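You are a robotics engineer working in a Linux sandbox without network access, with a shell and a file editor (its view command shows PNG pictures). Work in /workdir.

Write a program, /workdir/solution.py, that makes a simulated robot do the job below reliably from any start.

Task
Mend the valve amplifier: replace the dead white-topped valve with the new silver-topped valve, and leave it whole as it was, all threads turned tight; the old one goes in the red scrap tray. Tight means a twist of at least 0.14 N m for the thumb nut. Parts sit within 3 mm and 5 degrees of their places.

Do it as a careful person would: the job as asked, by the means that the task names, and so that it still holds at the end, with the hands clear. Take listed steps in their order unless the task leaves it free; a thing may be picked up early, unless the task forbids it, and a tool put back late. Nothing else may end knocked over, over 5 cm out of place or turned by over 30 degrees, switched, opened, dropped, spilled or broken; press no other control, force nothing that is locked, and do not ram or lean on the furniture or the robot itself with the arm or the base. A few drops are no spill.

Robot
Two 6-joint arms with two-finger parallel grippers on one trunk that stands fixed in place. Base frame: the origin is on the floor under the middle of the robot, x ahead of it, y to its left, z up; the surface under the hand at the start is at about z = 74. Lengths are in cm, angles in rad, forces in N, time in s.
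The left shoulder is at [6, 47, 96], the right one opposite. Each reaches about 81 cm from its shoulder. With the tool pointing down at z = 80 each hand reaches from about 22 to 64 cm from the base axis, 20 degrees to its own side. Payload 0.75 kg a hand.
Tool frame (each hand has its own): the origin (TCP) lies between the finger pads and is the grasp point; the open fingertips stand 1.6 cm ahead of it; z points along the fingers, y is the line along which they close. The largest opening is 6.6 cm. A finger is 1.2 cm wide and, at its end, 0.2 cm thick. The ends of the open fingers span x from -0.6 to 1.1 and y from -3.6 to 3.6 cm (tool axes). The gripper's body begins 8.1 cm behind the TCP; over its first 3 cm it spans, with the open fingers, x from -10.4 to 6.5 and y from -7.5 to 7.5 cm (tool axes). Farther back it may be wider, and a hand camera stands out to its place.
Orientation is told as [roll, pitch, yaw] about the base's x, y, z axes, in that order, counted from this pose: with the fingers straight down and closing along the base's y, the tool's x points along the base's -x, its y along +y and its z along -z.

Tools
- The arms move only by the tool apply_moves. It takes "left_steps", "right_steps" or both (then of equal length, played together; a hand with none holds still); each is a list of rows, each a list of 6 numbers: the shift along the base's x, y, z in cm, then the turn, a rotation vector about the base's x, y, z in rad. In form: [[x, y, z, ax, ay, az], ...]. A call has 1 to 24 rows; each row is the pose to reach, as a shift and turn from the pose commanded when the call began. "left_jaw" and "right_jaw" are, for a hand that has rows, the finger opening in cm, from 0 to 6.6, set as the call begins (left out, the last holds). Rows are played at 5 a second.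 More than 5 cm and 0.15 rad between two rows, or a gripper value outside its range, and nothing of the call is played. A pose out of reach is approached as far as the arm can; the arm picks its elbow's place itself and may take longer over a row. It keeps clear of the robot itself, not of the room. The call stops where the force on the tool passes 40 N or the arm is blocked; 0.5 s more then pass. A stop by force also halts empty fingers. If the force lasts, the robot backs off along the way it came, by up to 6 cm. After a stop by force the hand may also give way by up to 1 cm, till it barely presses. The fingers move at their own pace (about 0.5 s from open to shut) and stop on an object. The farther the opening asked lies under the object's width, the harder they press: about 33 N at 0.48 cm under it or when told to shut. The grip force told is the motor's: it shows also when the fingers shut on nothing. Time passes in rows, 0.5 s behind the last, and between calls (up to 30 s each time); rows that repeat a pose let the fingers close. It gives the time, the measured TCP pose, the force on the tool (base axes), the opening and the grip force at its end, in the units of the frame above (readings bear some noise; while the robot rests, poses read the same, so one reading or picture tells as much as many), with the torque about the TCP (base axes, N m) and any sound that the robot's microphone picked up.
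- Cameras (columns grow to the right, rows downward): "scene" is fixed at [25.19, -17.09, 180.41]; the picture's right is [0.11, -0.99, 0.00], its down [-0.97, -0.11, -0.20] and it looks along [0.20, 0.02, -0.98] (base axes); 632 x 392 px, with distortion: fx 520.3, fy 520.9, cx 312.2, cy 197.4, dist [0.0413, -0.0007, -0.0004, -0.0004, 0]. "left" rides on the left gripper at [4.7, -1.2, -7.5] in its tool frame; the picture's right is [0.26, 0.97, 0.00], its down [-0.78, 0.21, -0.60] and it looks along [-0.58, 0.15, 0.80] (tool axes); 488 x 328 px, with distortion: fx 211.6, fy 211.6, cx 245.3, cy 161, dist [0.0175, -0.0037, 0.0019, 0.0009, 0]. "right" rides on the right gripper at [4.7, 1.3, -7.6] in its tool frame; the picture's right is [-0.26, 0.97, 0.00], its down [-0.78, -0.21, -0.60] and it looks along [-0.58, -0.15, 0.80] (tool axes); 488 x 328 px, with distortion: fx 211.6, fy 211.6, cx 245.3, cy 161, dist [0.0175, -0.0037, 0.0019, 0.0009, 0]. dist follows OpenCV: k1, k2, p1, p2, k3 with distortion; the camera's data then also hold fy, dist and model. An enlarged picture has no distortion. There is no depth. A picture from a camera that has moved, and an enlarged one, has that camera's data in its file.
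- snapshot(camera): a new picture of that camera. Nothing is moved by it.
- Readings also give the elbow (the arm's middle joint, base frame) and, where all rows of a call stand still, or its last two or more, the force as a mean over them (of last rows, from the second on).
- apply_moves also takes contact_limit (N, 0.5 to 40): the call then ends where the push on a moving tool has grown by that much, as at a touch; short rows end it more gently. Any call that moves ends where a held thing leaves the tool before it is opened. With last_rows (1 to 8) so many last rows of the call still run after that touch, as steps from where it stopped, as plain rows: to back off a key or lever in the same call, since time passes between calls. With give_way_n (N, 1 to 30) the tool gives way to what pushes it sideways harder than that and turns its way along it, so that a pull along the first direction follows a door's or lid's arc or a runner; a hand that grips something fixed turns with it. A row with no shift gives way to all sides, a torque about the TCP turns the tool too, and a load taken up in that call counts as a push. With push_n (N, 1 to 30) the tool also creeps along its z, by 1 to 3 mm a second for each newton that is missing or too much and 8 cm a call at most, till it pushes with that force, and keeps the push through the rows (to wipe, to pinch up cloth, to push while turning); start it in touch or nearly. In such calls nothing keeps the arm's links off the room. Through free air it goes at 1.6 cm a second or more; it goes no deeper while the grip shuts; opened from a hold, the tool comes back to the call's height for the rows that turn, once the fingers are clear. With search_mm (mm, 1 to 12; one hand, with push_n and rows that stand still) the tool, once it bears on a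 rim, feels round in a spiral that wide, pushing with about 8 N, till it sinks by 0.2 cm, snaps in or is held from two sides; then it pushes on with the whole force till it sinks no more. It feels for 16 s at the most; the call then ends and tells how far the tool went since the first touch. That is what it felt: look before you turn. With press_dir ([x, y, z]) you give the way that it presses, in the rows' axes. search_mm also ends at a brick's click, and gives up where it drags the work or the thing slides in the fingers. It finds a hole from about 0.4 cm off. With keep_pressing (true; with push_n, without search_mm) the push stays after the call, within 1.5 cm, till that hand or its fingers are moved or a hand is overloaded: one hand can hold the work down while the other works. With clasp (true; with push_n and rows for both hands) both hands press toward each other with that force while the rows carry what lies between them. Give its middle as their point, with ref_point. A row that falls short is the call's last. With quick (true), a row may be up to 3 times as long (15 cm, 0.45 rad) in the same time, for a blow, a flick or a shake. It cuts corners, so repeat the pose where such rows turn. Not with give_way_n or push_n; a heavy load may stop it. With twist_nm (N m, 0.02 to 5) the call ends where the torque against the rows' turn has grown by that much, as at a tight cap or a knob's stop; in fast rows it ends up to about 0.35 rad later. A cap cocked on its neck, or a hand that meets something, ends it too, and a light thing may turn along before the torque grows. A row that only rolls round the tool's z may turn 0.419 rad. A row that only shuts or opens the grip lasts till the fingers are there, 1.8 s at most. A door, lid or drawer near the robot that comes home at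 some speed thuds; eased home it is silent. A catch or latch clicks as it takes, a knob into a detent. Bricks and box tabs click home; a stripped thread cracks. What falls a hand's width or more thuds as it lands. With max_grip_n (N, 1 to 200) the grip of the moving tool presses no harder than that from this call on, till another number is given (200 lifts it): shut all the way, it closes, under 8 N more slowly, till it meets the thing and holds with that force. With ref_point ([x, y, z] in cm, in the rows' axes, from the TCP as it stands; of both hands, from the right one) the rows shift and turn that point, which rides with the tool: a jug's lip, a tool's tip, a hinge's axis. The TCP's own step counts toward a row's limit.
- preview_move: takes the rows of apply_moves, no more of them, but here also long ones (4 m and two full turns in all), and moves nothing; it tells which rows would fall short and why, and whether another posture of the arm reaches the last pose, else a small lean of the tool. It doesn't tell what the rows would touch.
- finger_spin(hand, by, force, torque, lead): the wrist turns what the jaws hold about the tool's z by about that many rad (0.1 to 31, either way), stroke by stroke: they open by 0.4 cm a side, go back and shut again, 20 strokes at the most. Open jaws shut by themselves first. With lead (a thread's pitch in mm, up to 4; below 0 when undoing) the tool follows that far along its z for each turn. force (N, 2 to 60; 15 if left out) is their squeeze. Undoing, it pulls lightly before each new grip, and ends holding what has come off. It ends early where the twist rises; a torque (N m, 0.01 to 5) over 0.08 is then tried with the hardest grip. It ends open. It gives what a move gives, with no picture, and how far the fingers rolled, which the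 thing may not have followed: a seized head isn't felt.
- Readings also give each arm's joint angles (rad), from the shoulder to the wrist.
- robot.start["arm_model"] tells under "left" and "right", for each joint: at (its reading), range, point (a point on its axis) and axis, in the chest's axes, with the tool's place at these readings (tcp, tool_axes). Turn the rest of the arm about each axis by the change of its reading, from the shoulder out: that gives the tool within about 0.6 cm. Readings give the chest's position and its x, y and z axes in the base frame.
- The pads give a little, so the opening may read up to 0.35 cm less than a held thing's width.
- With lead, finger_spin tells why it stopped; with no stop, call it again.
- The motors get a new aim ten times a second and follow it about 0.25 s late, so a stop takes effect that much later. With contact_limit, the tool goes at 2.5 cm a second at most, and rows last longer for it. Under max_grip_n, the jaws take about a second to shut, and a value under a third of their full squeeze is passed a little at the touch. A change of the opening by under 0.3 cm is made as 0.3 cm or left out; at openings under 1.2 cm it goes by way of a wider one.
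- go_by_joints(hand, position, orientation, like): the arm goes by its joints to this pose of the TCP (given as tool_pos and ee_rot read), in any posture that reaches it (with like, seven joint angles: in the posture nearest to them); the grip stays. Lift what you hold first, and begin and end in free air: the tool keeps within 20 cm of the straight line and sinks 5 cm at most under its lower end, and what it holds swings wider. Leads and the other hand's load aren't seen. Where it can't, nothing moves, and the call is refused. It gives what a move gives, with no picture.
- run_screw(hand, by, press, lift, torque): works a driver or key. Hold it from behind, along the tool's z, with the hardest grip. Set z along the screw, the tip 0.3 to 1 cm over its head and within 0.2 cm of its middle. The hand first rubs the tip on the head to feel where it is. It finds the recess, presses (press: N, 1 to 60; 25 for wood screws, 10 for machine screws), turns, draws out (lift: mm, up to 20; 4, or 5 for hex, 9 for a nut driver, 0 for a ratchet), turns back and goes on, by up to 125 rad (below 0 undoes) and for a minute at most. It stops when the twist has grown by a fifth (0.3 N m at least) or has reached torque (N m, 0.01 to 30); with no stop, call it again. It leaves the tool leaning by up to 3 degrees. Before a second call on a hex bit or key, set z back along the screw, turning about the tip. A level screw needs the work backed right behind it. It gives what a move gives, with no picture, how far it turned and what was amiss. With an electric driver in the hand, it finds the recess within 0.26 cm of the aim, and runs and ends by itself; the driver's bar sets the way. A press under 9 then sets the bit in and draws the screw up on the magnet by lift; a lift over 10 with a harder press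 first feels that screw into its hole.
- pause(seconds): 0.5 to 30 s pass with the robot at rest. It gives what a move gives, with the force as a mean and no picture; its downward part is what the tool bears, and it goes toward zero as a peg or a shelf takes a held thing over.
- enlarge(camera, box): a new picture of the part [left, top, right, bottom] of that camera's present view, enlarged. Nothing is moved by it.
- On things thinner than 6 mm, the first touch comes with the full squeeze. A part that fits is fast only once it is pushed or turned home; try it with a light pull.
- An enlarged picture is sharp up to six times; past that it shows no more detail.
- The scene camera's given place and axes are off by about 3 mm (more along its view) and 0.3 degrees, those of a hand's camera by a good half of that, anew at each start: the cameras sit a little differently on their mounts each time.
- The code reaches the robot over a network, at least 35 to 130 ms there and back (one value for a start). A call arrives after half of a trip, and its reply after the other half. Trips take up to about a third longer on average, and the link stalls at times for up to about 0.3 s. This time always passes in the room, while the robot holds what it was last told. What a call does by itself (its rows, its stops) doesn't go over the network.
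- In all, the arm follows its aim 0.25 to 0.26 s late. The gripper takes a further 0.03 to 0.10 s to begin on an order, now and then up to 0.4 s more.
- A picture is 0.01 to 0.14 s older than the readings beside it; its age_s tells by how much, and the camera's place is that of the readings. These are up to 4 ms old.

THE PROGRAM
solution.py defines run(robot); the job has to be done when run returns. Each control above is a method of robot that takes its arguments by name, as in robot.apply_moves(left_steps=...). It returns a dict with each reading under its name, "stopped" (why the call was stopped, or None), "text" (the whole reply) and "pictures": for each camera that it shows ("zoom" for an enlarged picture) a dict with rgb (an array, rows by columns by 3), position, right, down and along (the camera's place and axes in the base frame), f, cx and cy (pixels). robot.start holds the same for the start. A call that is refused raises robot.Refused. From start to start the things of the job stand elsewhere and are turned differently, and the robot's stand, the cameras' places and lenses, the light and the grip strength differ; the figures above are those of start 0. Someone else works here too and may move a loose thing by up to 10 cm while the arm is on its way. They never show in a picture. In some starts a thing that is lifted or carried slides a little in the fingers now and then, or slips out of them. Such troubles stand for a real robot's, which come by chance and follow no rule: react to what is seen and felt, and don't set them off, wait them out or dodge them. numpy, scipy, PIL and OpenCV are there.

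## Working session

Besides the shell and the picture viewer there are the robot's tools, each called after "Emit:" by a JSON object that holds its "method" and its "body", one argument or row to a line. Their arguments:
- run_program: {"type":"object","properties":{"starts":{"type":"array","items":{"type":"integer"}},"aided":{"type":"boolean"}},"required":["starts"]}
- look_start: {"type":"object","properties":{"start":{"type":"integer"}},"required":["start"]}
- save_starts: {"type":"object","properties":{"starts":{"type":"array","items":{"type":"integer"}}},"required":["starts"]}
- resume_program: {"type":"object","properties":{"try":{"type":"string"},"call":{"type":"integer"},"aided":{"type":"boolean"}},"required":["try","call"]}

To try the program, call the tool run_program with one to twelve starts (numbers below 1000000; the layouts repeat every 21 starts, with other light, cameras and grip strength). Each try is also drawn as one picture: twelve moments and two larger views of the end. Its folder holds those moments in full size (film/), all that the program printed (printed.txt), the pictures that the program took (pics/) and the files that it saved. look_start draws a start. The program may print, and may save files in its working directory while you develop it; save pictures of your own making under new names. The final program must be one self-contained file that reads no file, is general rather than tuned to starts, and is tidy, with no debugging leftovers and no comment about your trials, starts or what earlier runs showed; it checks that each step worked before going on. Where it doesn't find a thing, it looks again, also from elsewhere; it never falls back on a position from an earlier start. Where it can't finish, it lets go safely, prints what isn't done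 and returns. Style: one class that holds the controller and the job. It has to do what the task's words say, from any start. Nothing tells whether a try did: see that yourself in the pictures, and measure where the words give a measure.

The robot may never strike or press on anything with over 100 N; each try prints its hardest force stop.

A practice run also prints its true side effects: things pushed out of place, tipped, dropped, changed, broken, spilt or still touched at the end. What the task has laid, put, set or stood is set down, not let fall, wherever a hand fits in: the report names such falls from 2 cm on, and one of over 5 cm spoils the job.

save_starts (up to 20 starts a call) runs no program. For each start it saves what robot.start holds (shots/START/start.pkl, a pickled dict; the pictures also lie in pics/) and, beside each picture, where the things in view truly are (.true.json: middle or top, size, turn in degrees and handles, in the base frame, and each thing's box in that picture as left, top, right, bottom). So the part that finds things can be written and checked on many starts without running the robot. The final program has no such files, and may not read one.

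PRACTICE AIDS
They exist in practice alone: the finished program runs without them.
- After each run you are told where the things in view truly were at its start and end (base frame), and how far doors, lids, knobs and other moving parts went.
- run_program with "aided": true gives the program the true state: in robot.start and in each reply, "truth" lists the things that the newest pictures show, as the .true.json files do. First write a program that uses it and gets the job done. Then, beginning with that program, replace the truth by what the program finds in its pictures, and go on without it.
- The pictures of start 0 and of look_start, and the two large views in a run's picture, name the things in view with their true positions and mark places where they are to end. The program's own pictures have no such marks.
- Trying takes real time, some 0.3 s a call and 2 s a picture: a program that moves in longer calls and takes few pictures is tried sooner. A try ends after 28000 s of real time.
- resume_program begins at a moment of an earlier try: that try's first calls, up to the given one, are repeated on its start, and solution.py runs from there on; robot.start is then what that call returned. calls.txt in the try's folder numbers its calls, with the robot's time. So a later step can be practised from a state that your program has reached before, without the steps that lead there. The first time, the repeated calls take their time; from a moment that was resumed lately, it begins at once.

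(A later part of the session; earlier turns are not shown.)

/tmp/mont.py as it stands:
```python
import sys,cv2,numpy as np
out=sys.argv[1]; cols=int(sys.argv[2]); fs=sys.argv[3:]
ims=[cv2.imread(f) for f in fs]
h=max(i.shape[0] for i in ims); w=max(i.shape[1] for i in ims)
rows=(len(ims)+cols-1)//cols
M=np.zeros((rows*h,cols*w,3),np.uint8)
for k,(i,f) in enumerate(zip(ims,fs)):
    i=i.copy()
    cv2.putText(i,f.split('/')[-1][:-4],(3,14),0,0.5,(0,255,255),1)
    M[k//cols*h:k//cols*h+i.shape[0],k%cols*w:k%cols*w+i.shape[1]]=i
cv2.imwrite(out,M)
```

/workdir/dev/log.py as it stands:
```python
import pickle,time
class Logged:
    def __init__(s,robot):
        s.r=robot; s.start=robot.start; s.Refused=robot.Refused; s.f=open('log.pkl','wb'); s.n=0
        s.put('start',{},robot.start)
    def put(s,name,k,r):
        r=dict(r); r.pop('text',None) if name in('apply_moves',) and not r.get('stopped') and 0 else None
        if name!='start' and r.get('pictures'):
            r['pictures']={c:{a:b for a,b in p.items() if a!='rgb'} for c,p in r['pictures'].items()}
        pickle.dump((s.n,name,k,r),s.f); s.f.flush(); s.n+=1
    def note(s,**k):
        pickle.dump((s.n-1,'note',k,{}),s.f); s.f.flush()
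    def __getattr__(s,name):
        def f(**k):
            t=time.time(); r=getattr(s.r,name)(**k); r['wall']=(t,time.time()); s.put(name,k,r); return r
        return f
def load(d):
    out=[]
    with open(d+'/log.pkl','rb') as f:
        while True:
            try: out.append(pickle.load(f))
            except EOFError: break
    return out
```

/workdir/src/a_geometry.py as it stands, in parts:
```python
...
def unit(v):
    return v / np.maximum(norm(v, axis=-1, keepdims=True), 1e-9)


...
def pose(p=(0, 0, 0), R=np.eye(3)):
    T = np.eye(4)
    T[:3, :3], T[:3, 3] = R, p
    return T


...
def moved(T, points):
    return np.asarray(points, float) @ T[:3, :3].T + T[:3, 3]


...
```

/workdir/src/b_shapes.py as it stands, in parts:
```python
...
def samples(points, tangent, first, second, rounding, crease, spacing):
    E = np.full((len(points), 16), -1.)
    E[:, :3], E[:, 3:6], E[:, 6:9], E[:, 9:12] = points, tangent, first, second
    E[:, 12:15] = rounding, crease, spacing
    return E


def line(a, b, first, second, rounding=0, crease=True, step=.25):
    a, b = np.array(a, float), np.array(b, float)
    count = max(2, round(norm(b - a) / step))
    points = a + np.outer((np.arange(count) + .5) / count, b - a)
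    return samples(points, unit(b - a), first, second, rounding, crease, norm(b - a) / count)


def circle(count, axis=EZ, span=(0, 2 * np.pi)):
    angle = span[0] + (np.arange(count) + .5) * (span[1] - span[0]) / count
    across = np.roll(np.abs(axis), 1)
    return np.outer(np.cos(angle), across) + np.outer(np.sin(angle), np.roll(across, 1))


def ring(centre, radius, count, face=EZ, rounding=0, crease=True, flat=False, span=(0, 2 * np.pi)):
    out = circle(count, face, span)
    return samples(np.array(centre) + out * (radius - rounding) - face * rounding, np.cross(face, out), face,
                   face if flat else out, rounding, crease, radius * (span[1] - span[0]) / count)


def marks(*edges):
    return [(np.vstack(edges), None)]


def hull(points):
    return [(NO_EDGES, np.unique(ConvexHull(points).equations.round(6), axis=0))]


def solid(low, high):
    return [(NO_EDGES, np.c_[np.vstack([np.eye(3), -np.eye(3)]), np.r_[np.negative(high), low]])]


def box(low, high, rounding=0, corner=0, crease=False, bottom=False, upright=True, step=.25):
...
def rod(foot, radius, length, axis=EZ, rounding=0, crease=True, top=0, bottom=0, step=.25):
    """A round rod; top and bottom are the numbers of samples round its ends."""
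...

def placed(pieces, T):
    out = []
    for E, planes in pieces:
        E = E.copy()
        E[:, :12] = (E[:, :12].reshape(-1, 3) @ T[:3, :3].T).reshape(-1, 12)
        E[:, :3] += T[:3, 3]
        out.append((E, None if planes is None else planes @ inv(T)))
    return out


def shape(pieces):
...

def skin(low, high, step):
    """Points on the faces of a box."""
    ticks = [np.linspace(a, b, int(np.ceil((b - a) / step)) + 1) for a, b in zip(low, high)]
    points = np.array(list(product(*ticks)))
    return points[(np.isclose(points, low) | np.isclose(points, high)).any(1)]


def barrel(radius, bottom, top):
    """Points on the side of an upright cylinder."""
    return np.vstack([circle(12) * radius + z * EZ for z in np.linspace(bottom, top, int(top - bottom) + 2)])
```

View /tmp/m.png

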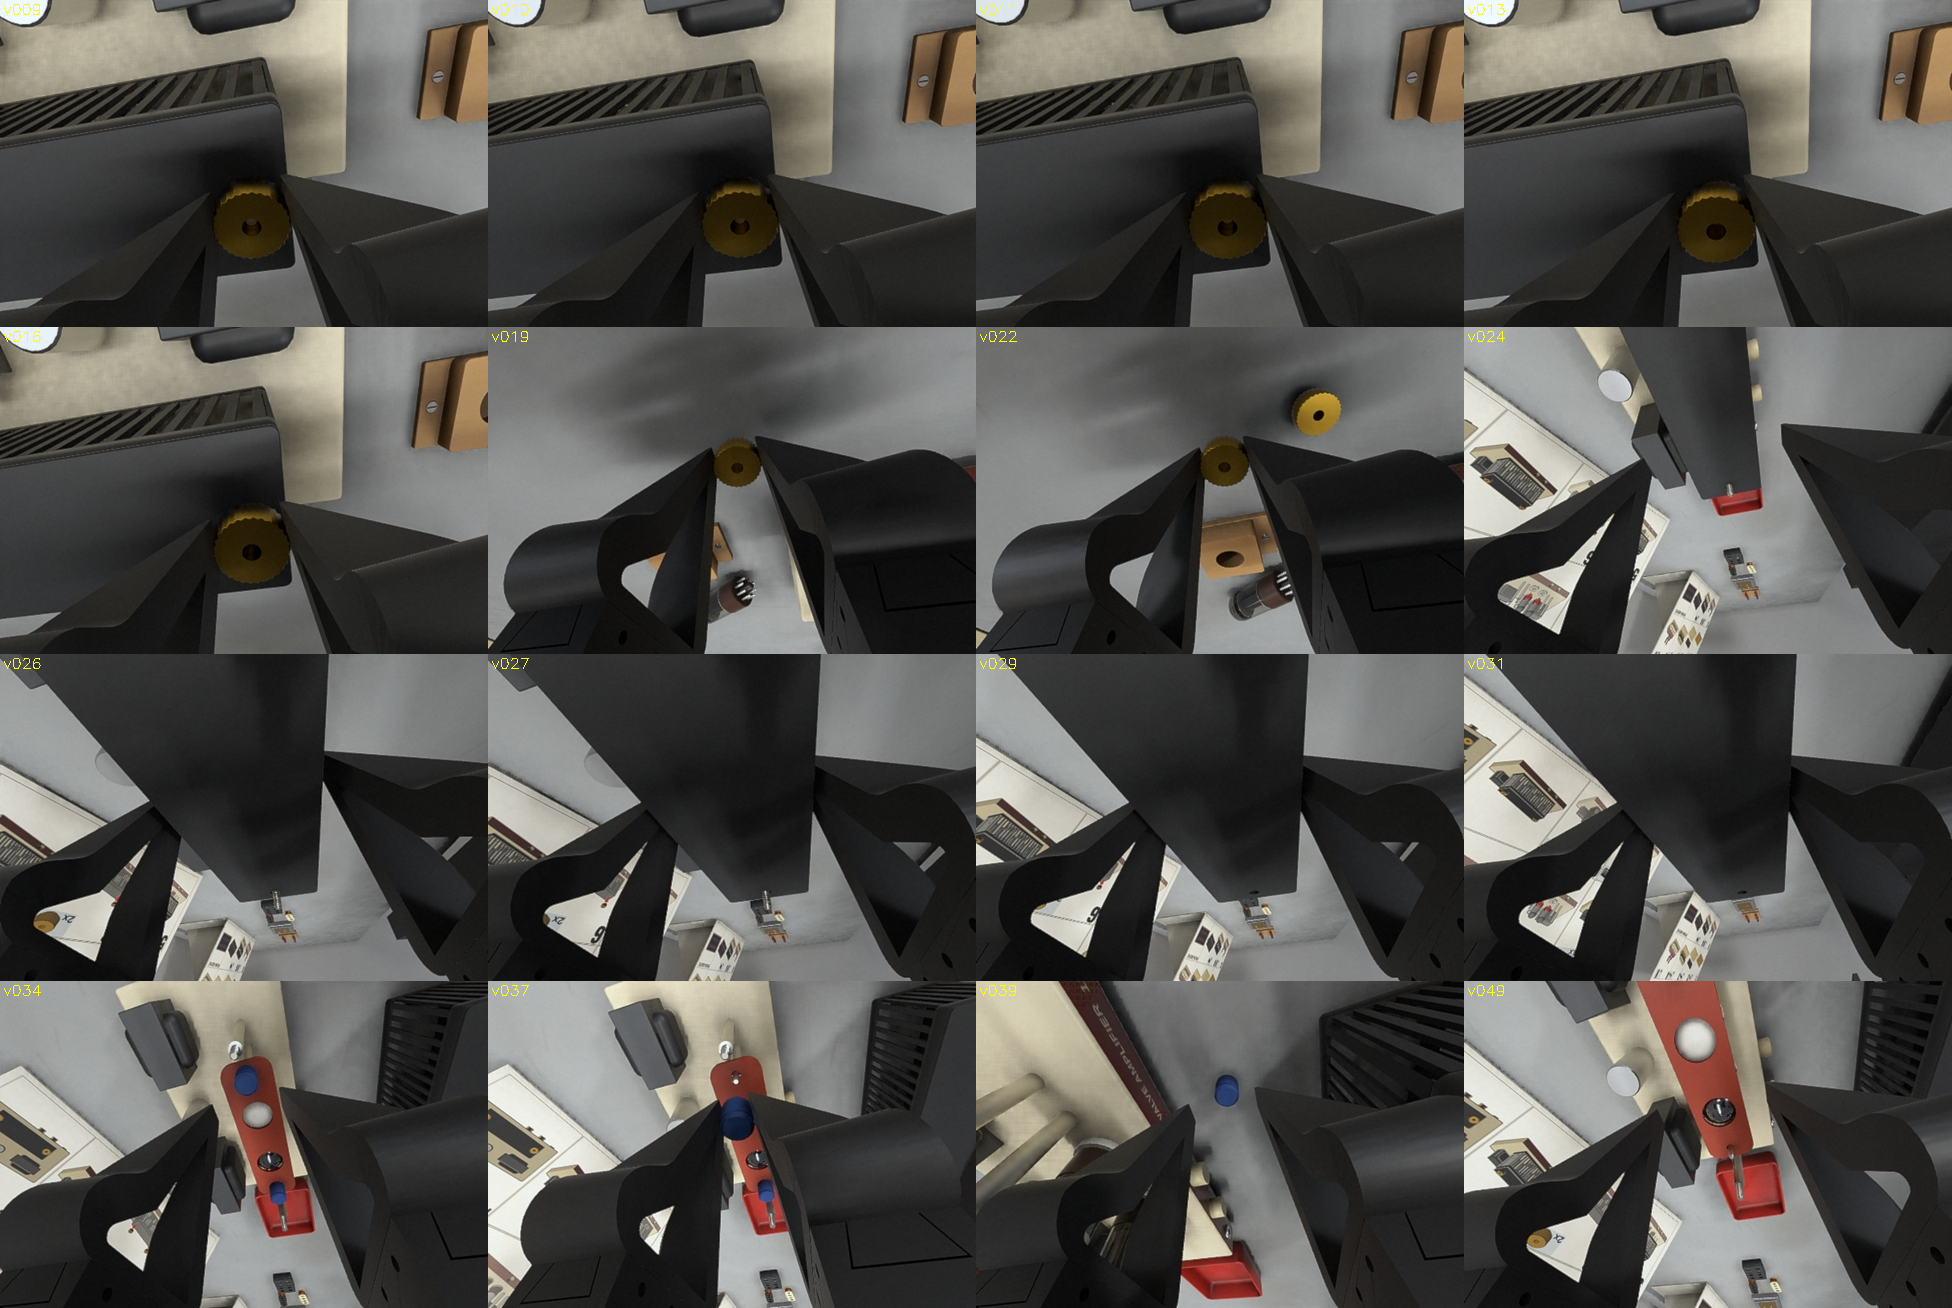

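View /tmp/m2.png

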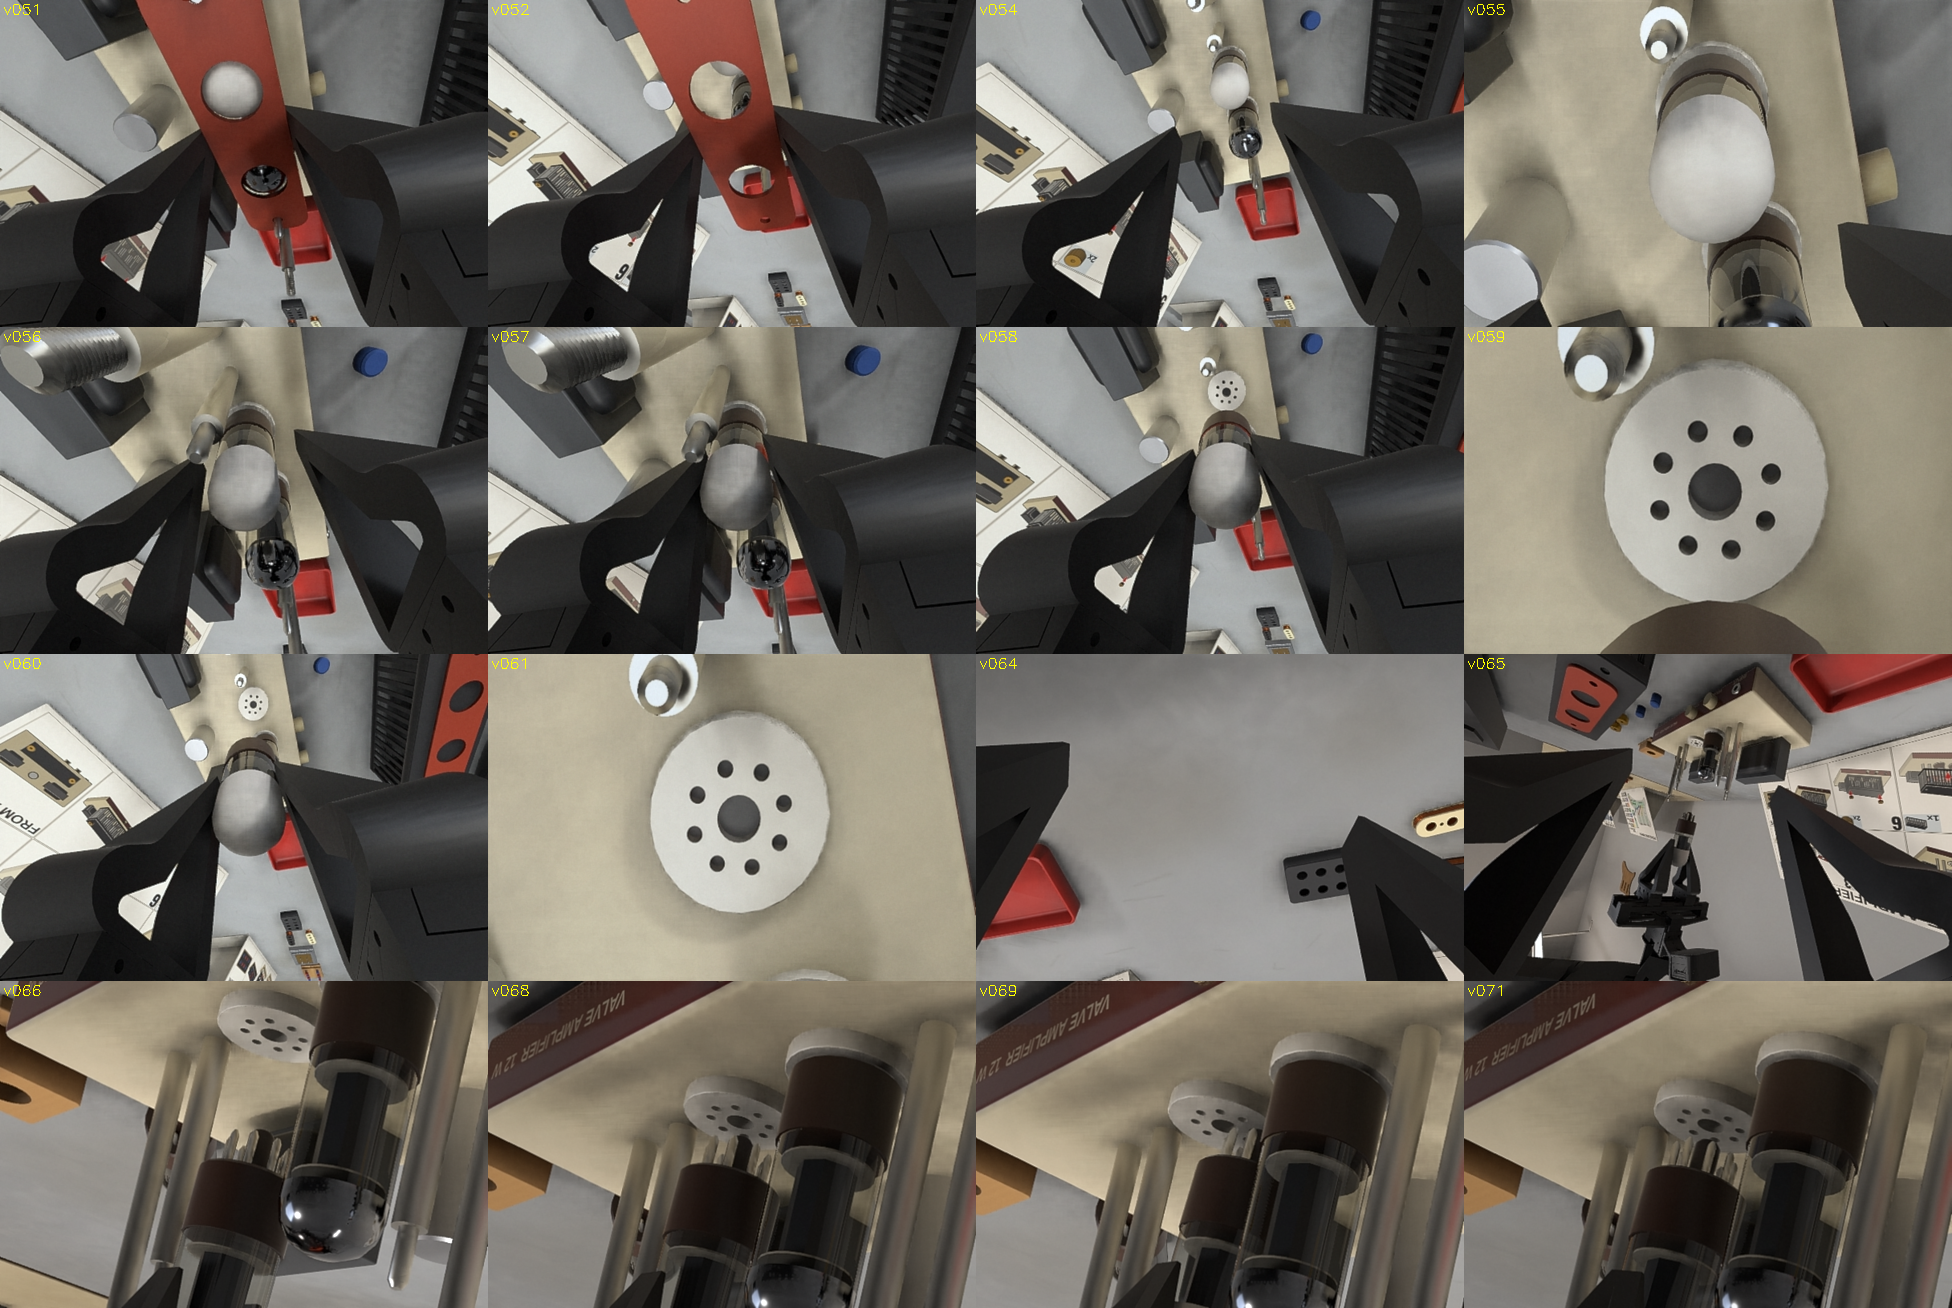

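```bash
cd /workdir; ls runs/006_start0 runs/007_start14 runs/008_start0 runs/008_start7 runs/009_start13 | head -120; python3 - <<'E'
import pickle,json,glob,numpy as np
for s in range(20):
    st=pickle.load(open(f'shots/{s}/start.pkl','rb'))
    T={}
    for f in glob.glob(f'shots/{s}/pics/*.true.json'):
        d=json.load(open(f))
        for t in (d if isinstance(d,list) else d.get('things',d)):
            T.setdefault(t['name'],t)
    lf=T.get('amplifier leaflet')
    print(s,st['chest position'],np.round(st['chest axes'][0],4),st['left_tool_pos'],st['right_tool_pos'],{k:v for k,v in lf.items() if k not in('name','box')} if lf else None)
print(T.keys()); print(T['red scrap tray']); print(st.keys()); print(st['arm_model']['left'])
E
```

```text
runs/006_start0:
calls.txt
film
film.png
log.pkl
pics
printed.txt
solution.py

runs/007_start14:
calls.txt
film
film.png
log.pkl
pics
printed.txt
solution.py

runs/008_start0:
calls.txt
film
film.png
log.pkl
pics
printed.txt
solution.py

runs/008_start7:
calls.txt
film
film.png
log.pkl
pics
printed.txt
solution.py

runs/009_start13:
calls.txt
d001.png
d002.png
d003.png
d004.png
d005.png
d006.png
d007.png
d008.png
d009.png
d010.png
d011.png
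film
film.png
log.pkl
pics
printed.txt
solution.py
state_a.pkl
v000.png
v001.png
v002.png
v003.png
v004.png
v005.png
v006.png
v007.png
v008.png
v009.png
v010.png
v011.png
0 [-0.01, 0.02, 96.02] [ 1.e+00 -4.e-04  0.e+00] [28.35, 5.38, 109.04] [32.86, -25.88, 112.29] None
1 [0.01, 0.01, 96.0] [1. 0. 0.] [34.47, 7.42, 103.9] [30.62, -17.57, 106.45] None
2 [0.01, 0.02, 96.0] [ 1.e+00 -4.e-04  0.e+00] [31.42, 16.27, 104.01] [27.41, -8.97, 110.44] None
3 [0.0, 0.01, 96.0] [1. 0. 0.] [26.9, 10.65, 107.31] [31.63, -15.6, 104.05] None
4 [-0.01, 0.01, 96.0] [1. 0. 0.] [32.1, 14.79, 104.07] [32.83, -12.81, 103.94] None
5 [0.02, -0.01, 96.0] [1. 0. 0.] [26.89, 10.66, 108.95] [32.2, -14.4, 103.98] None
6 [0.01, -0.01, 95.99] [1. 0. 0.] [31.58, 15.87, 104.0] [32.22, -14.29, 103.99] None
7 [-0.0, 0.02, 95.99] [ 1.e+00 -4.e-04  0.e+00] [27.69, 8.16, 107.92] [26.4, -11.63, 109.51] None
8 [-0.02, -0.01, 96.01] [1. 0. 0.] [33.87, 9.87, 103.92] [31.74, -15.4, 106.11] None
9 [-0.01, 0.0, 95.99] [1. 0. 0.] [27.71, 8.13, 107.61] [29.95, -18.84, 112.27] None
10 [-0.01, 0.0, 96.0] [1. 0. 0.] [32.17, 14.66, 103.97] [32.62, -13.42, 103.96] None
11 [-0.0, 0.0, 95.98] [ 1.e+00 -4.e-04  0.e+00] [34.5, 7.07, 103.86] [33.26, -25.31, 109.28] None
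12 [-0.0, 0.01, 96.02] [1. 0. 0.] [26.02, 12.6, 109.46] [32.31, -14.18, 103.95] None
13 [-0.0, -0.01, 96.0] [1. 0. 0.] [34.22, 8.62, 103.85] [30.78, -17.34, 106.22] None
14 [0.0, 0.0, 96.0] [1. 0. 0.] [36.59, 20.09, 104.01] [32.4, -13.96, 103.94] None
15 [0.01, -0.01, 96.0] [1. 0. 0.] [27.71, 8.29, 109.16] [36.43, -20.34, 104.0] None
16 [-0.01, 0.01, 96.0] [1. 0. 0.] [27.24, 9.71, 106.47] [27.09, -9.87, 106.68] None
17 [-0.01, 0.02, 95.98] [ 1.e+00 -4.e-04  0.e+00] [28.59, 3.59, 103.91] [34.04, -24.22, 110.01] None
18 [-0.01, -0.01, 96.0] [ 1.e+00 -4.e-04  0.e+00] [34.56, 6.92, 103.85] [35.54, -21.95, 107.01] None
19 [-0.01, 0.0, 96.01] [ 1.e+00 -4.e-04  0.e+00] [34.16, 8.81, 103.95] [29.11, -20.14, 113.04] None
dict_keys(['valve cage', 'silver-topped valve', 'thumb nut', 'dead white-topped valve', 'amp scrap', 'red scrap tray', 'amplifier chassis'])
{'name': 'red scrap tray', 'centre': [51.0, 8.2, 75.4], 'size': [13.0, 9.0, 2.8], 'yaw': -90.0, 'tilt': 0, 'foot_top_z': [74.0, 76.8], 'box': [190, 210, 270, 272]}
dict_keys(['stopped', 'text', 'time', 'left_tool_pos', 'left_ee_rot', 'left_contact_force', 'left_torque', 'left_grip_width', 'left_gripper_force', 'left_joint angles', 'left_elbow', 'right_tool_pos', 'right_ee_rot', 'right_contact_force', 'right_torque', 'right_grip_width', 'right_gripper_force', 'right_joint angles', 'right_elbow', 'chest position', 'chest axes', 'pictures', 'arm_model'])
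{'at': [0.93585, 0.43092, 0.0, 1.03533, 0.00017, 1.69227, 0.93026], 'range': [[-3.05433, 3.05433], [-1.81514, 1.22173], [0.0, 0.0], [0.03491, 3.10669], [-3.05433, 3.05433], [-1.8326, 2.19911], [-3.05433, 3.05433]], 'point': [[6.0, 47.0, -4.81], [6.0, 47.0, 0.0], [6.0, 47.0, 0.0], [16.64, 32.56, 24.77], [28.44, 16.54, 26.86], [34.34, 8.54, 27.9], [34.23, 8.68, 17.43]], 'axis': [[0.0, 0.0, -1.0], [0.8051, 0.5932, 0.0], [0.0, 0.0, 0.0], [0.8051, 0.5932, 0.0], [-0.5899, 0.8007, -0.1044], [0.8051, 0.5932, -0.0002], [0.0102, -0.0135, 0.9999]], 'slides': [False, False, False, False, False, False, False], 'tcp': [34.14, 8.81, 7.93], 'tool_axes': [[-0.9999, 0.0047, 0.0095], [0.0048, 0.9999, 0.0134], [-0.0094, 0.0135, -0.9999]]}
```

```bash
cd /workdir; cat runs/008_start7/solution.py; ls runs/008_start7/pics runs/008_start0/pics | grep png | tr '\n' ' '; cat runs/008_start7/printed.txt | head -30; python3 /tmp/mont.py /tmp/m.png 4 $(ls runs/008_start7/pics/*zoom*.png | head -8) $(ls runs/008_start0/pics/*zoom*.png | head -8)
```

```text
import sys; sys.path.insert(0,'/workdir/dev')
from kin import *; from log import *
np.set_printoptions(precision=0,suppress=True,linewidth=200)
def run(robot):
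    robot=Logged(robot)
    h='right'
    arm=Arm(robot.start,h)
    rng=np.random.default_rng(0)
    for P in ([45.7,-14,98],[35,-35,82]):
        cmd=pose(P,DOWN)
        r=robot.go_by_joints(hand=h,position=list(cmd[:3,3]),orientation=[0,0,0])
        q0=arm.ik(cmd,joints(r,h))
        def play(qs,**k):
            nonlocal cmd
            rows=[]
            for q in qs:
                G=arm.fk(q); rows.append(list(np.r_[G[:3,3]-cmd[:3,3],rvec(G[:3,:3]@cmd[:3,:3].T)]))
            r=robot.apply_moves(**{h+'_steps':rows},**k); cmd=G
            return (qs[-1]-joints(r,h))*1000
        print('slow ramps',P)
        a=0
        for b,n in [(.03,8),(.04,4),(.045,1),(.05,1),(0,12),(-.01,4),(-.015,1),(-.02,1),(.03,3),(-.02,3)]:
            print(b,n,play([q0+(a+(b-a)*(i+1)/n) for i in range(n)])); a=b
        B=np.array([5,15,9,5,8,5])/1000
        for per,hi,lo in [(1,2.2,.5),(2,1.7,.4),(2,1.3,.4)]:
            print('dither',per,hi,lo)
            for t in range(5):
                s=rng.choice([-1,1],6)
                play([q0+s*.03]*2+[q0])
                n=22//per
                e=play([q0+B*(-1)**i*a for i,a in enumerate(np.linspace(hi,lo,n)) for _ in range(per)]+[q0])
                print(s,e)
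        r=robot.pause(seconds=20); print((q0-joints(r,h))*1000)
000_left.png 000_right.png 000_scene.png 000_left.png 000_right.png 000_scene.png slow ramps [45.7, -14, 98]
0.03 8 [ 0. -7. -1.  5.  7. -1.]
0.04 4 [ 3. -2. -9. -1. 10.  1.]
0.045 1 [ 0. -2. -7.  4. 11. -3.]
0.05 1 [-1. -6. -6.  4.  4. -2.]
0 12 [ -3. -38. -12.  -1.  -4.  -4.]
-0.01 4 [ -3. -36. -17.  -6.  -0.  -2.]
-0.015 1 [ -1. -39. -15.  -7.  -4.  -0.]
-0.02 1 [ -4. -39.  -9.  -2.  -3.  -3.]
0.03 3 [ 2. -3. -5.  1.  7.  3.]
-0.02 3 [ -1. -37. -14.  -5.  -5.  -7.]
dither 1 2.2 0.5
[ 1  1  1 -1 -1 -1] [  0. -21.  -8.  -1.   6.   3.]
[-1 -1 -1  1  1  1] [  0. -23. -12.  -1.   6.   3.]
[1 1 1 1 1 1] [  0. -23. -12.  -1.   6.   1.]
[ 1  1 -1  1  1 -1] [  0. -21. -10.  -1.   1.   1.]
[-1  1  1 -1  1  1] [  0. -23. -10.  -1.   3.   1.]
dither 2 1.7 0.4
[ 1 -1 -1  1 -1  1] [  0. -19. -10.  -1.  -3.   1.]
[-1 -1 -1 -1 -1 -1] [  0. -23. -12.  -1.  -3.   3.]
[-1 -1 -1  1  1  1] [  0. -23.  -8.  -1.  -1.   3.]
[-1  1  1 -1 -1  1] [  0. -23.  -7.  -1.  -1.   1.]
[ 1  1 -1  1  1  1] [ -2. -24. -12.   1.   1.  -1.]
dither 2 1.3 0.4
[ 1  1  1 -1  1 -1] [ -2. -17.  -5.   1.   1.   1.]
[ 1  1  1  1 -1 -1] [  2. -23. -12.  -2.   1.   3.]
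[-1 -1  1  1 -1  1] [  2. -21.  -7.  -2.  -1.   1.]
[ 1 -1  1  1 -1 -1] [  2. -23.  -8.  -2.   3.   4.]
[ 1  1  1 -1  1 -1] [  0. -21.  -5.   1.  -3.   3.]
[  0. -21.  -1.   1.  -4.   3.]ls: cannot access 'runs/008_start7/pics/*zoom*.png': No such file or directory
ls: cannot access 'runs/008_start0/pics/*zoom*.png': No such file or directory
Traceback (most recent call last):
  File "/tmp/mont.py", line 4, in <module>
    h=max(i.shape[0] for i in ims); w=max(i.shape[1] for i in ims)
ValueError: max() iterable argument is empty
```

View /tmp/m.png

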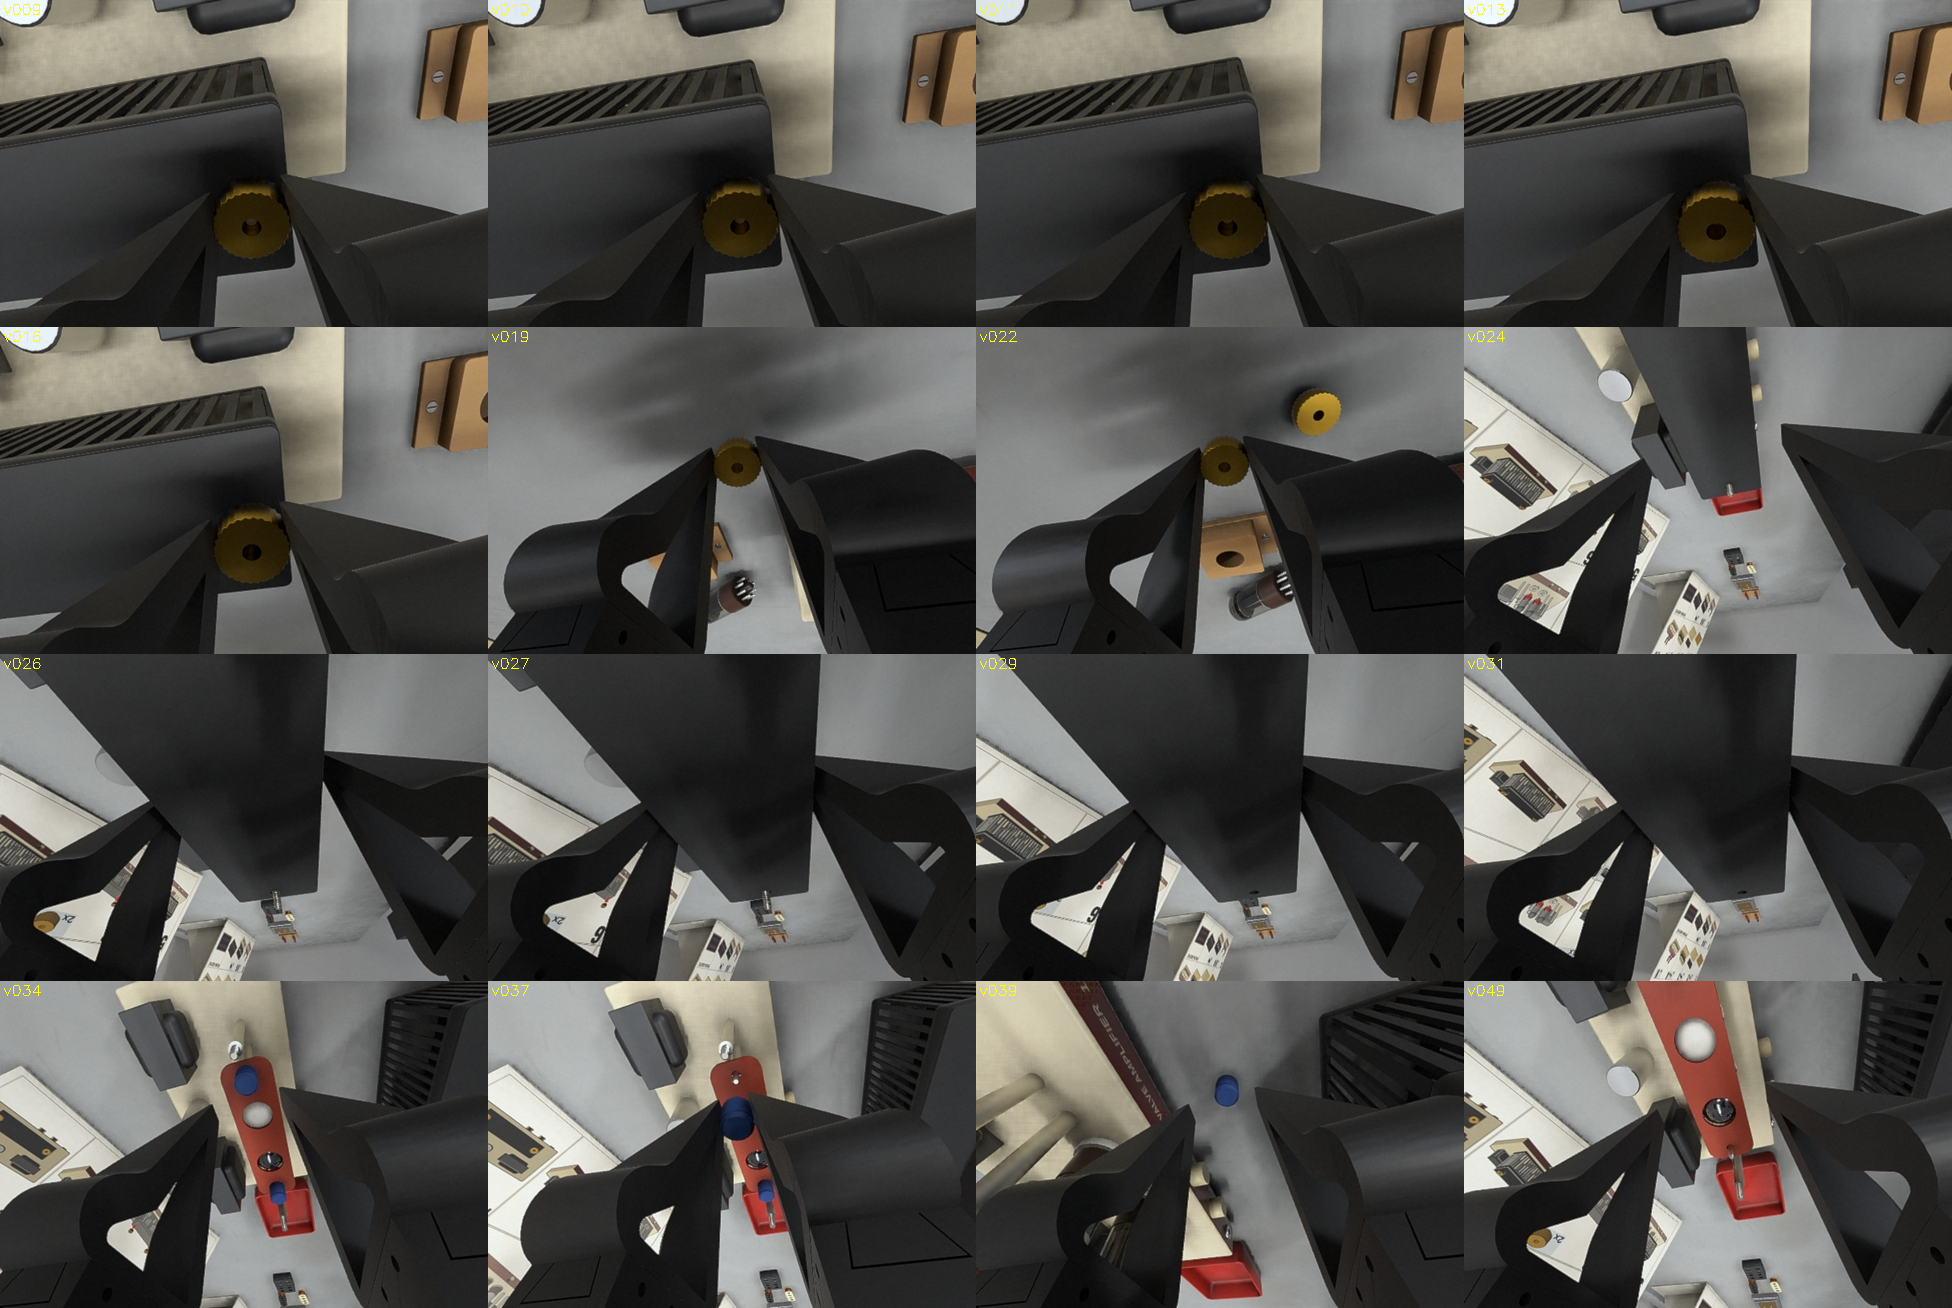

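```bash
cd /workdir; python3 - <<'E'
import sys; sys.path.insert(0,'dev')
from log import load
for run in ('013_start13','011_start13','015_start13'):
    k=0
    for n,name,a,r in load('runs/'+run):
        t=r.get('text','')
        if 'reach' in t or r.get('stopped'):
            print(run,n,name,repr(r.get('stopped')),'|',[l for l in t.split('\n') if not l.startswith(('right','left','chest','time'))]); k+=1
            if k>1: break
for n,name,a,r in load('runs/013_start13'):
    if name=='enlarge': print(r.keys(), r['text'][:300]); break
for n,name,a,r in load('runs/013_start13'):
    if 'pop' in r.get('text',''): print(r.keys(), r['text']); break
E
python3 - <<'E'
import re
s=open('/workdir/src/b_shapes.py').read()
s=s[:s.index('def barrel')].rstrip()+'\n\n\n'
s=s.replace('''def placed(pieces, T):''','''def ball(centre, radius, count):
    tangents = unit(np.random.default_rng(0).normal(size=(count, 3)))
    return marks(samples(np.tile(centre, (count, 1)), tangents, 0, 0, radius, False, 8 * radius / count))


def placed(pieces, T):''')
s=s.replace('''def skin(low, high, step):
    """Points on the faces of a box."""''','''def skin(low, high, step=1.6):
    """Points on the faces of a box."""''')
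open('/workdir/src/b_shapes.py','w').write(s)
E
cat > src/c_models.py <<'E'
# ------------------------------------------------------------------------------------------------ models
# The bench frame lies on the table under the middle of the cage, with y along the cage and the knobs
# toward -x. A part's own frame lies in the middle of the face that it is seated on.

NUT_Y, CAP_Y, VALVE_Y = 7.8, 5.6, 2.4
DECK_Z, SOCKET_Z, RETAINER_Z, CAP_Z, NUT_Z, BLOCK_Z = 3.8, 4.2, 11.02, 11.32, 13.5, 2.26
PINS = circle(8, span=(-np.pi / 8, 15 * np.pi / 8)) * .87


def chassis():
    pieces = (box([-4.02, -13, 0], [9.52, 13, DECK_Z], .32)
              + marks(line([-4.03, -12.5, 3.685], [-4.03, 12.5, 3.685], -EX, -EX))
              + box([5.24, 3.4, DECK_Z], [7.76, 11, 9.49]) + solid([4.2, 4.3, DECK_Z], [9.1, 10.2, 9])
              + box([5.24, -11.19, DECK_Z], [7.76, -5.22, 8.3]) + solid([4.2, -10.8, DECK_Z], [9.1, -5.9, 7.8])
              + rod([6.81, -.79, DECK_Z], 1.26, 4.76, rounding=.05, top=24))
    for y in (1.8, 6.2):
        pieces += rod([-4.02, y, 2.54], .84, 1.13, -EX, .08, False, top=20)
    for side in (1, -1):
        pieces += marks(line([-4.03, side * 12.82, .7], [-4.03, side * 12.82, 3.1], -EX, -EX))
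        for y, radius, shoulder, pin, tip in ((CAP_Y, .45, RETAINER_Z, .23, 12.5), (NUT_Y, .4, 13.3, .25, 14.65)):
            pieces += rod([0, side * y, DECK_Z], radius, shoulder - DECK_Z, top=14, step=.5)
            pieces += rod([0, side * y, shoulder], pin, tip - shoulder - .15, step=.2)
            pieces += marks(ring([0, side * y, tip], .14, 10, flat=True))
        socket = np.array([0, side * VALVE_Y, SOCKET_Z])
        pieces += rod(socket - .4 * EZ, 1.67, .4, rounding=.05, top=32, step=0)
        pieces += marks(ring(socket, .4, 16, flat=True), *[ring(socket + pin, .15, 6, flat=True) for pin in PINS])
    return pieces


def retainer():
    (edges, planes), = box([-1.8, -6.6, 0], [1.8, 6.6, .3], corner=1, bottom=True, upright=False, step=.2)
    corners = [ring([x, y, z], 1, 6, face, crease=False, span=(k * np.pi / 2, (k + 1) * np.pi / 2))
               for k, (x, y) in enumerate([(.8, 5.6), (-.8, 5.6), (-.8, -5.6), (.8, -5.6)])
               for z, face in ((.3, EZ), (0, -EZ))]
    holes = [ring([0, side * y, .3], radius, count, flat=True)
             for y, radius, count in ((VALVE_Y, 1.03, 24), (CAP_Y, .3, 12)) for side in (1, -1)]
    return [(np.vstack([edges] + corners + holes), planes)]


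def valve():
    return (rod([0, 0, 0], 1.47, 2.2, rounding=.03, top=32, bottom=32) + rod([0, 0, 2.2], 1.43, 3.6)
            + ball([0, 0, 5.8], 1.43, 48) + rod([0, 0, 5.8], .8, 1.15, step=0) + rod([0, 0, 0], .38, 1.2, -EZ))


def kind(name, pieces, **traits):
    """A sort of thing. Its traits:
    rest: its pose on the table, with its coloured middle over the origin; level, size: that middle's height
    and radius; colour: its chroma, or None if it is just dark; folds: its symmetry about z, 0 if round;
    width, opening, hold: how wide it is in the fingers, how far they open for it and how high they take it;
    entry: how high over its seat it first meets what guides it; mouth: its point that meets the guide.
    """
    body = shape(pieces)
    return Record(**{'name': name, 'shape': body, 'rest': pose(), 'folds': 0, 'mouth': np.zeros(3),
                     'points': np.c_[body.edges[::3, :3], np.abs(body.edges[::3, 12])], **traits})


CHASSIS = chassis()
NUT = kind('thumb nut', rod([0, 0, .44], 1.07, 1.02, rounding=.05, top=32, bottom=32, step=.15)
           + marks(ring([0, 0, 1.46], .25, 16, flat=True)),
           colour=(.22, -1), level=1.3, size=1, width=2.1, opening=3.3, hold=1.45, entry=1.15)
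CAP = kind('cap', rod([0, 0, 0], .75, 1.53, crease=False, top=24, bottom=24, step=.12)
           + marks(ring([0, 0, 1.68], .6, 20, flat=True)),
           colour=(-.5, .55), level=1.2, size=.75, width=1.45, opening=2.8, hold=1.5, entry=1.18)
CAGE = kind('cage', box([-2.8, -9, 0], [2.8, 9, 9.7], corner=.37, bottom=True)
            + marks(*[ring([0, y, 9.7], .31, 12, flat=True) for y in (NUT_Y, -NUT_Y)]),
            colour=None, level=8, size=3, folds=2, width=5.55, opening=6.6, hold=8, entry=1.35, mouth=9.5 * EZ)
RETAINER = kind('retainer', retainer(),
                colour=(.8, -.15), level=.3, size=2, folds=2, width=3.5, opening=4.8, hold=1, entry=1.48)
VALVE = kind('valve', valve(), rest=pose([-3.4, 0, 1.47], rot(np.pi / 2 * EY)),
             colour=None, level=1.5, size=1.5, folds=8, width=2.8, opening=4.3, hold=4.5, entry=1.35,
             mouth=-1.35 * EZ)
BLOCK = kind('wooden block', box([-2.38, -2.38, .63], [2.38, 2.38, BLOCK_Z], corner=.22)
             + box([-2.39, -3.79, 0], [2.39, 3.79, .63], .05, upright=False)
             + marks(ring([0, 0, BLOCK_Z], 1.1, 32, flat=True)), colour=(.38, -.5), level=2, size=2.4, folds=2)
TRAY = kind('scrap tray', box([-4.5, -6.5, 0], [4.5, 6.5, 2.8], corner=.8, crease=True, upright=False),
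            colour=(1.1, 0), level=2, size=4, folds=2)
AMPLIFIER = kind('amplifier', CHASSIS + placed(CAGE.shape.pieces, pose(DECK_Z * EZ)),
                 colour=None, level=12, size=3, folds=1)

# -------------------------------------------------------------------------------------------------- arms
# Poses of an arm are counted from its shoulder; side is 1 for the right arm and -1 for the left one.

SHOULDER, UPPER_ARM, FOREARM, WRIST = np.array([6., -47, 0]), np.array([5.955, 0, 30]), 30., 19.98
LOWEST = np.array([-2.9, -1.7, .4, -2.95, .3, -2.95])
HIGHEST = np.array([2.9, 1.15, 2.9, 2.95, 2.12, 2.95])
PAD = .6 * EZ
HAND_BODY = np.vstack([skin([-3, -7.5, -11.3], [3, 7.5, -8.1]), skin([-3, -3, -23], [3, 3, -12], 3),
                       skin([-11.3, -2.4, -15.5], [-5.5, 2.4, -10]), skin([4.3, -2.6, -9.6], [6.5, 2.6, -7.4])])


def forward(q, side):
    """The tool's pose, and a point and the direction of each joint's axis."""
    T, points, axes = pose(), [], []
    links = (0 * EZ, 0 * EZ, UPPER_ARM, FOREARM * EZ, 0 * EZ, 0 * EZ)
    for link, axis, angle in zip(links, (side * EZ, EY, EY, side * EZ, EY, side * EZ), q):
        T = T @ pose(link, rot(axis * angle))
        points.append(T[:3, 3])
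        axes.append(T[:3, :3] @ axis)
    return T @ pose(WRIST * EZ), np.array(points), np.array(axes)


def jacobian(q, side, point):
    """How a point of the tool shifts and turns with each joint."""
    T, points, axes = forward(q, side)
    return np.c_[np.cross(axes, moved(T, point) - points), axes].T


def inverse(T, side, straightest):
    """Joint angles for a pose. Where the elbow would be too straight, the tool leans about its pads."""
    pad, R, hand, upper = moved(T, PAD), T[:3, :3], WRIST + PAD[2], norm(UPPER_ARM)
    kink = np.arctan2(UPPER_ARM[0], UPPER_ARM[2])
    reach = upper ** 2 + FOREARM ** 2 + 2 * upper * FOREARM * np.cos(straightest - kink)
    allowed = np.arccos(np.clip((pad @ pad + hand ** 2 - reach) / (2 * hand * norm(pad)), -1, 1))
    R = rot(unit(np.cross(R[:, 2], pad)) * max(0, np.arccos(R[:, 2] @ unit(pad)) - allowed)) @ R
    wrist = pad - hand * R[:, 2]
    heading = np.arctan2(wrist[1], wrist[0])
    elbow = kink + np.arccos(np.clip((wrist @ wrist - upper ** 2 - FOREARM ** 2) / (2 * upper * FOREARM), -1, 1))
    arm = UPPER_ARM + FOREARM * rot(elbow * EY)[:, 2]
    pitch = np.arctan2(norm(wrist[:2]), wrist[2]) - np.arctan2(arm[0], arm[2])
    M = (rot(heading * EZ) @ rot((pitch + elbow) * EY)).T @ R
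    return np.array([side * heading, pitch, elbow, side * np.arctan2(M[1, 2], M[0, 2]),
                     np.arccos(np.clip(M[2, 2], -1, 1)), side * np.arctan2(M[2, 1], -M[2, 0])])


def burden(q, side):
    """How hard the hand's weight turns each joint, about 1 at most."""
    return -jacobian(q, side, -8 * EZ)[2] / [1, 50, 30, 12, 12, np.inf]


def lag(q, side, way):
    """How far past q a joint has to be aimed, for weight and friction, if it arrives going a given way."""
    load = burden(q, side)
    friction = np.array([.0025, .004, .003, .0025, .004, .003]) + np.abs(load) * [0, .0125, .003, .001, .001, 0]
    return way * friction - load * [0, .02, .009, .002, .002, 0]


def finger_edges(width):
    ends = (([-.05, -.007, 1.672], [.7, -.007, 1.66]), ([-.207, .007, 1.527], [-1.462, .355, -2]),
            ([.829, .329, 1.55], [1.316, 1.308, -.8]))
    return shape(marks(*[line(*(np.array(pair) + width / 2 * EY) * [1, side, 1], EX - EZ, EX - EZ, step=.1)
                         for pair in ends for side in (1, -1)]))


def finger_solids(width):
    tip = [*product((-.24, .93), (-.08, .35), [1.76]), *product((-2.8, 2.4), (.42, 3.4), [-5.5])]
    root = [(x, y, z) for x, z in ((2.1, -3.3), (2.95, -4.3), (3.2, -6.8), (-2.8, -6.8), (-2.8, -5.5))
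            for y in (.17, 3.4)]
    return shape([hull((np.array(corners) + width / 2 * EY) * [1, side, 1])[0]
                  for corners in (tip, root) for side in (1, -1)])


def hand_points(width):
    """Points on the hand, each with the room that it needs."""
    tip = np.array(list(product((-.16, .35, .85), (0, .27), [1.68], [0])))
    root = np.array(list(product((-2.7, 0, 2.9), (.4, 3.3), [-5.5], [.7])))
    finger = np.linspace(tip, root, 10).reshape(-1, 4) + [0, width / 2, 0, 0]
    return np.vstack([finger, finger * [1, -1, 1, 1], np.c_[HAND_BODY, np.full(len(HAND_BODY), 1.2)]])


def grip_pose(height, yaw, lean=0.):
    """The tool with its pads on the z axis, leaning about the line that they close along."""
    return pose(height * EZ, rot(yaw * EZ) @ DOWN @ rot(lean * EY)) @ pose(-PAD)


E
cat src/a_*.py src/b_*.py src/c_*.py src/d_*.py > dev/job.py; cd dev; python3 - <<'E'
import job,time,pickle
from job import *
from log import load
np.set_printoptions(precision=3,suppress=True)
st=pickle.load(open('../shots/3/start.pkl','rb'))
for n,s in(('right',1),('left',-1)):
    q=np.delete(st[n+'_joint angles'],2); T=forward(q,s)[0]
    print(T[:3,3]+SHOULDER*[1,s,1]+st['chest position'],st[n+'_tool_pos'],Rotation.from_matrix(T[:3,:3]@DOWN).as_euler('xyz'),st[n+'_ee_rot'])
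    for q in (q,np.array([.3,.4,1.2,2.2,1.,-2.5])): print(inverse(forward(q,s)[0],s,.42)-q)
t=time.time()
for i in range(100): forward(q,1)
print(time.time()-t); t=time.time()
for i in range(100): inverse(T,1,.42)
print(time.time()-t); t=time.time()
for i in range(100): lag(q,1,0)
print(time.time()-t, len(HAND_BODY), AMPLIFIER.shape.edges.shape, AMPLIFIER.shape.planes.shape)
E
```

```text
013_start13 21 apply_moves None | []
015_start13 2 apply_moves None | []
dict_keys(['stopped', 'text', '1.01 times; it has an f, cx and cy of its own', 'truth', 'pictures', 'wall']) 1.01 times; it has an f, cx and cy of its own
dict_keys(['stopped', 'text', 'time', 'left_tool_pos', 'left_ee_rot', 'left_contact_force', 'left_torque', 'left_grip_width', 'left_gripper_force', 'left_joint angles', 'left_elbow', 'right_tool_pos', 'right_ee_rot', 'right_contact_force', 'right_torque', 'right_grip_width', 'right_gripper_force', 'right_joint angles', 'right_elbow', "right joints allow a turn about the tool's z of", 'chest position', 'chest axes', 'heard', 'truth', 'pictures', 'wall']) time: 264.8
left_tool_pos: [27.96, 35.0, 102.27]
left_ee_rot: [0.002, -0.016, -0.495]
left_contact_force: [-0.9, -0.6, 0.0]
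left_torque: [0.01, -0.02, 0.03]
left_grip_width: 6.6
left_gripper_force: 0.1
left_joint angles: [0.501, -0.36, 0.0, 2.063, -0.003, 1.424, 0.005]
left_elbow: [1.59, 49.39, 126.2]
right_tool_pos: [45.48, -20.48, 87.07]
right_ee_rot: [0.002, -0.024, 1.56]
right_contact_force: [-1.2, 0.9, -5.7]
right_torque: [0.11, -0.3, 0.02]
right_grip_width: 1.37
right_gripper_force: 31.9
right_joint angles: [0.583, 0.513, 0.0, 1.477, 0.023, 1.14, -0.988]
right_elbow: [22.58, -36.08, 119.21]
right joints allow a turn about the tool's z of: [4.014, -1.92]
chest position: [0.02, 0.0, 96.0]
chest axes: [[1.0, 0.0, -0.0002], [0.0, 1.0, -0.0001], [0.0002, 0.0001, 1.0]]
heard: pop
[ 31.625 -15.58  104.05 ] [31.63, -15.6, 104.05] [-0.009  0.011  0.005] [-0.009, 0.01, 0.003]
[-0. -0.  0. -0.  0. -0.]
[ 0. -0.  0.  0.  0.  0.]
[ 26.908  10.645 107.309] [26.9, 10.65, 107.31] [ 0.013  0.008 -0.004] [0.014, 0.007, -0.004]
[ 0.  0.  0.  0. -0.  0.]
[ 0. -0.  0.  0.  0.  0.]
0.01004481315612793
0.010864019393920898
0.013829708099365234 332 (1886, 16) (218, 4)
```

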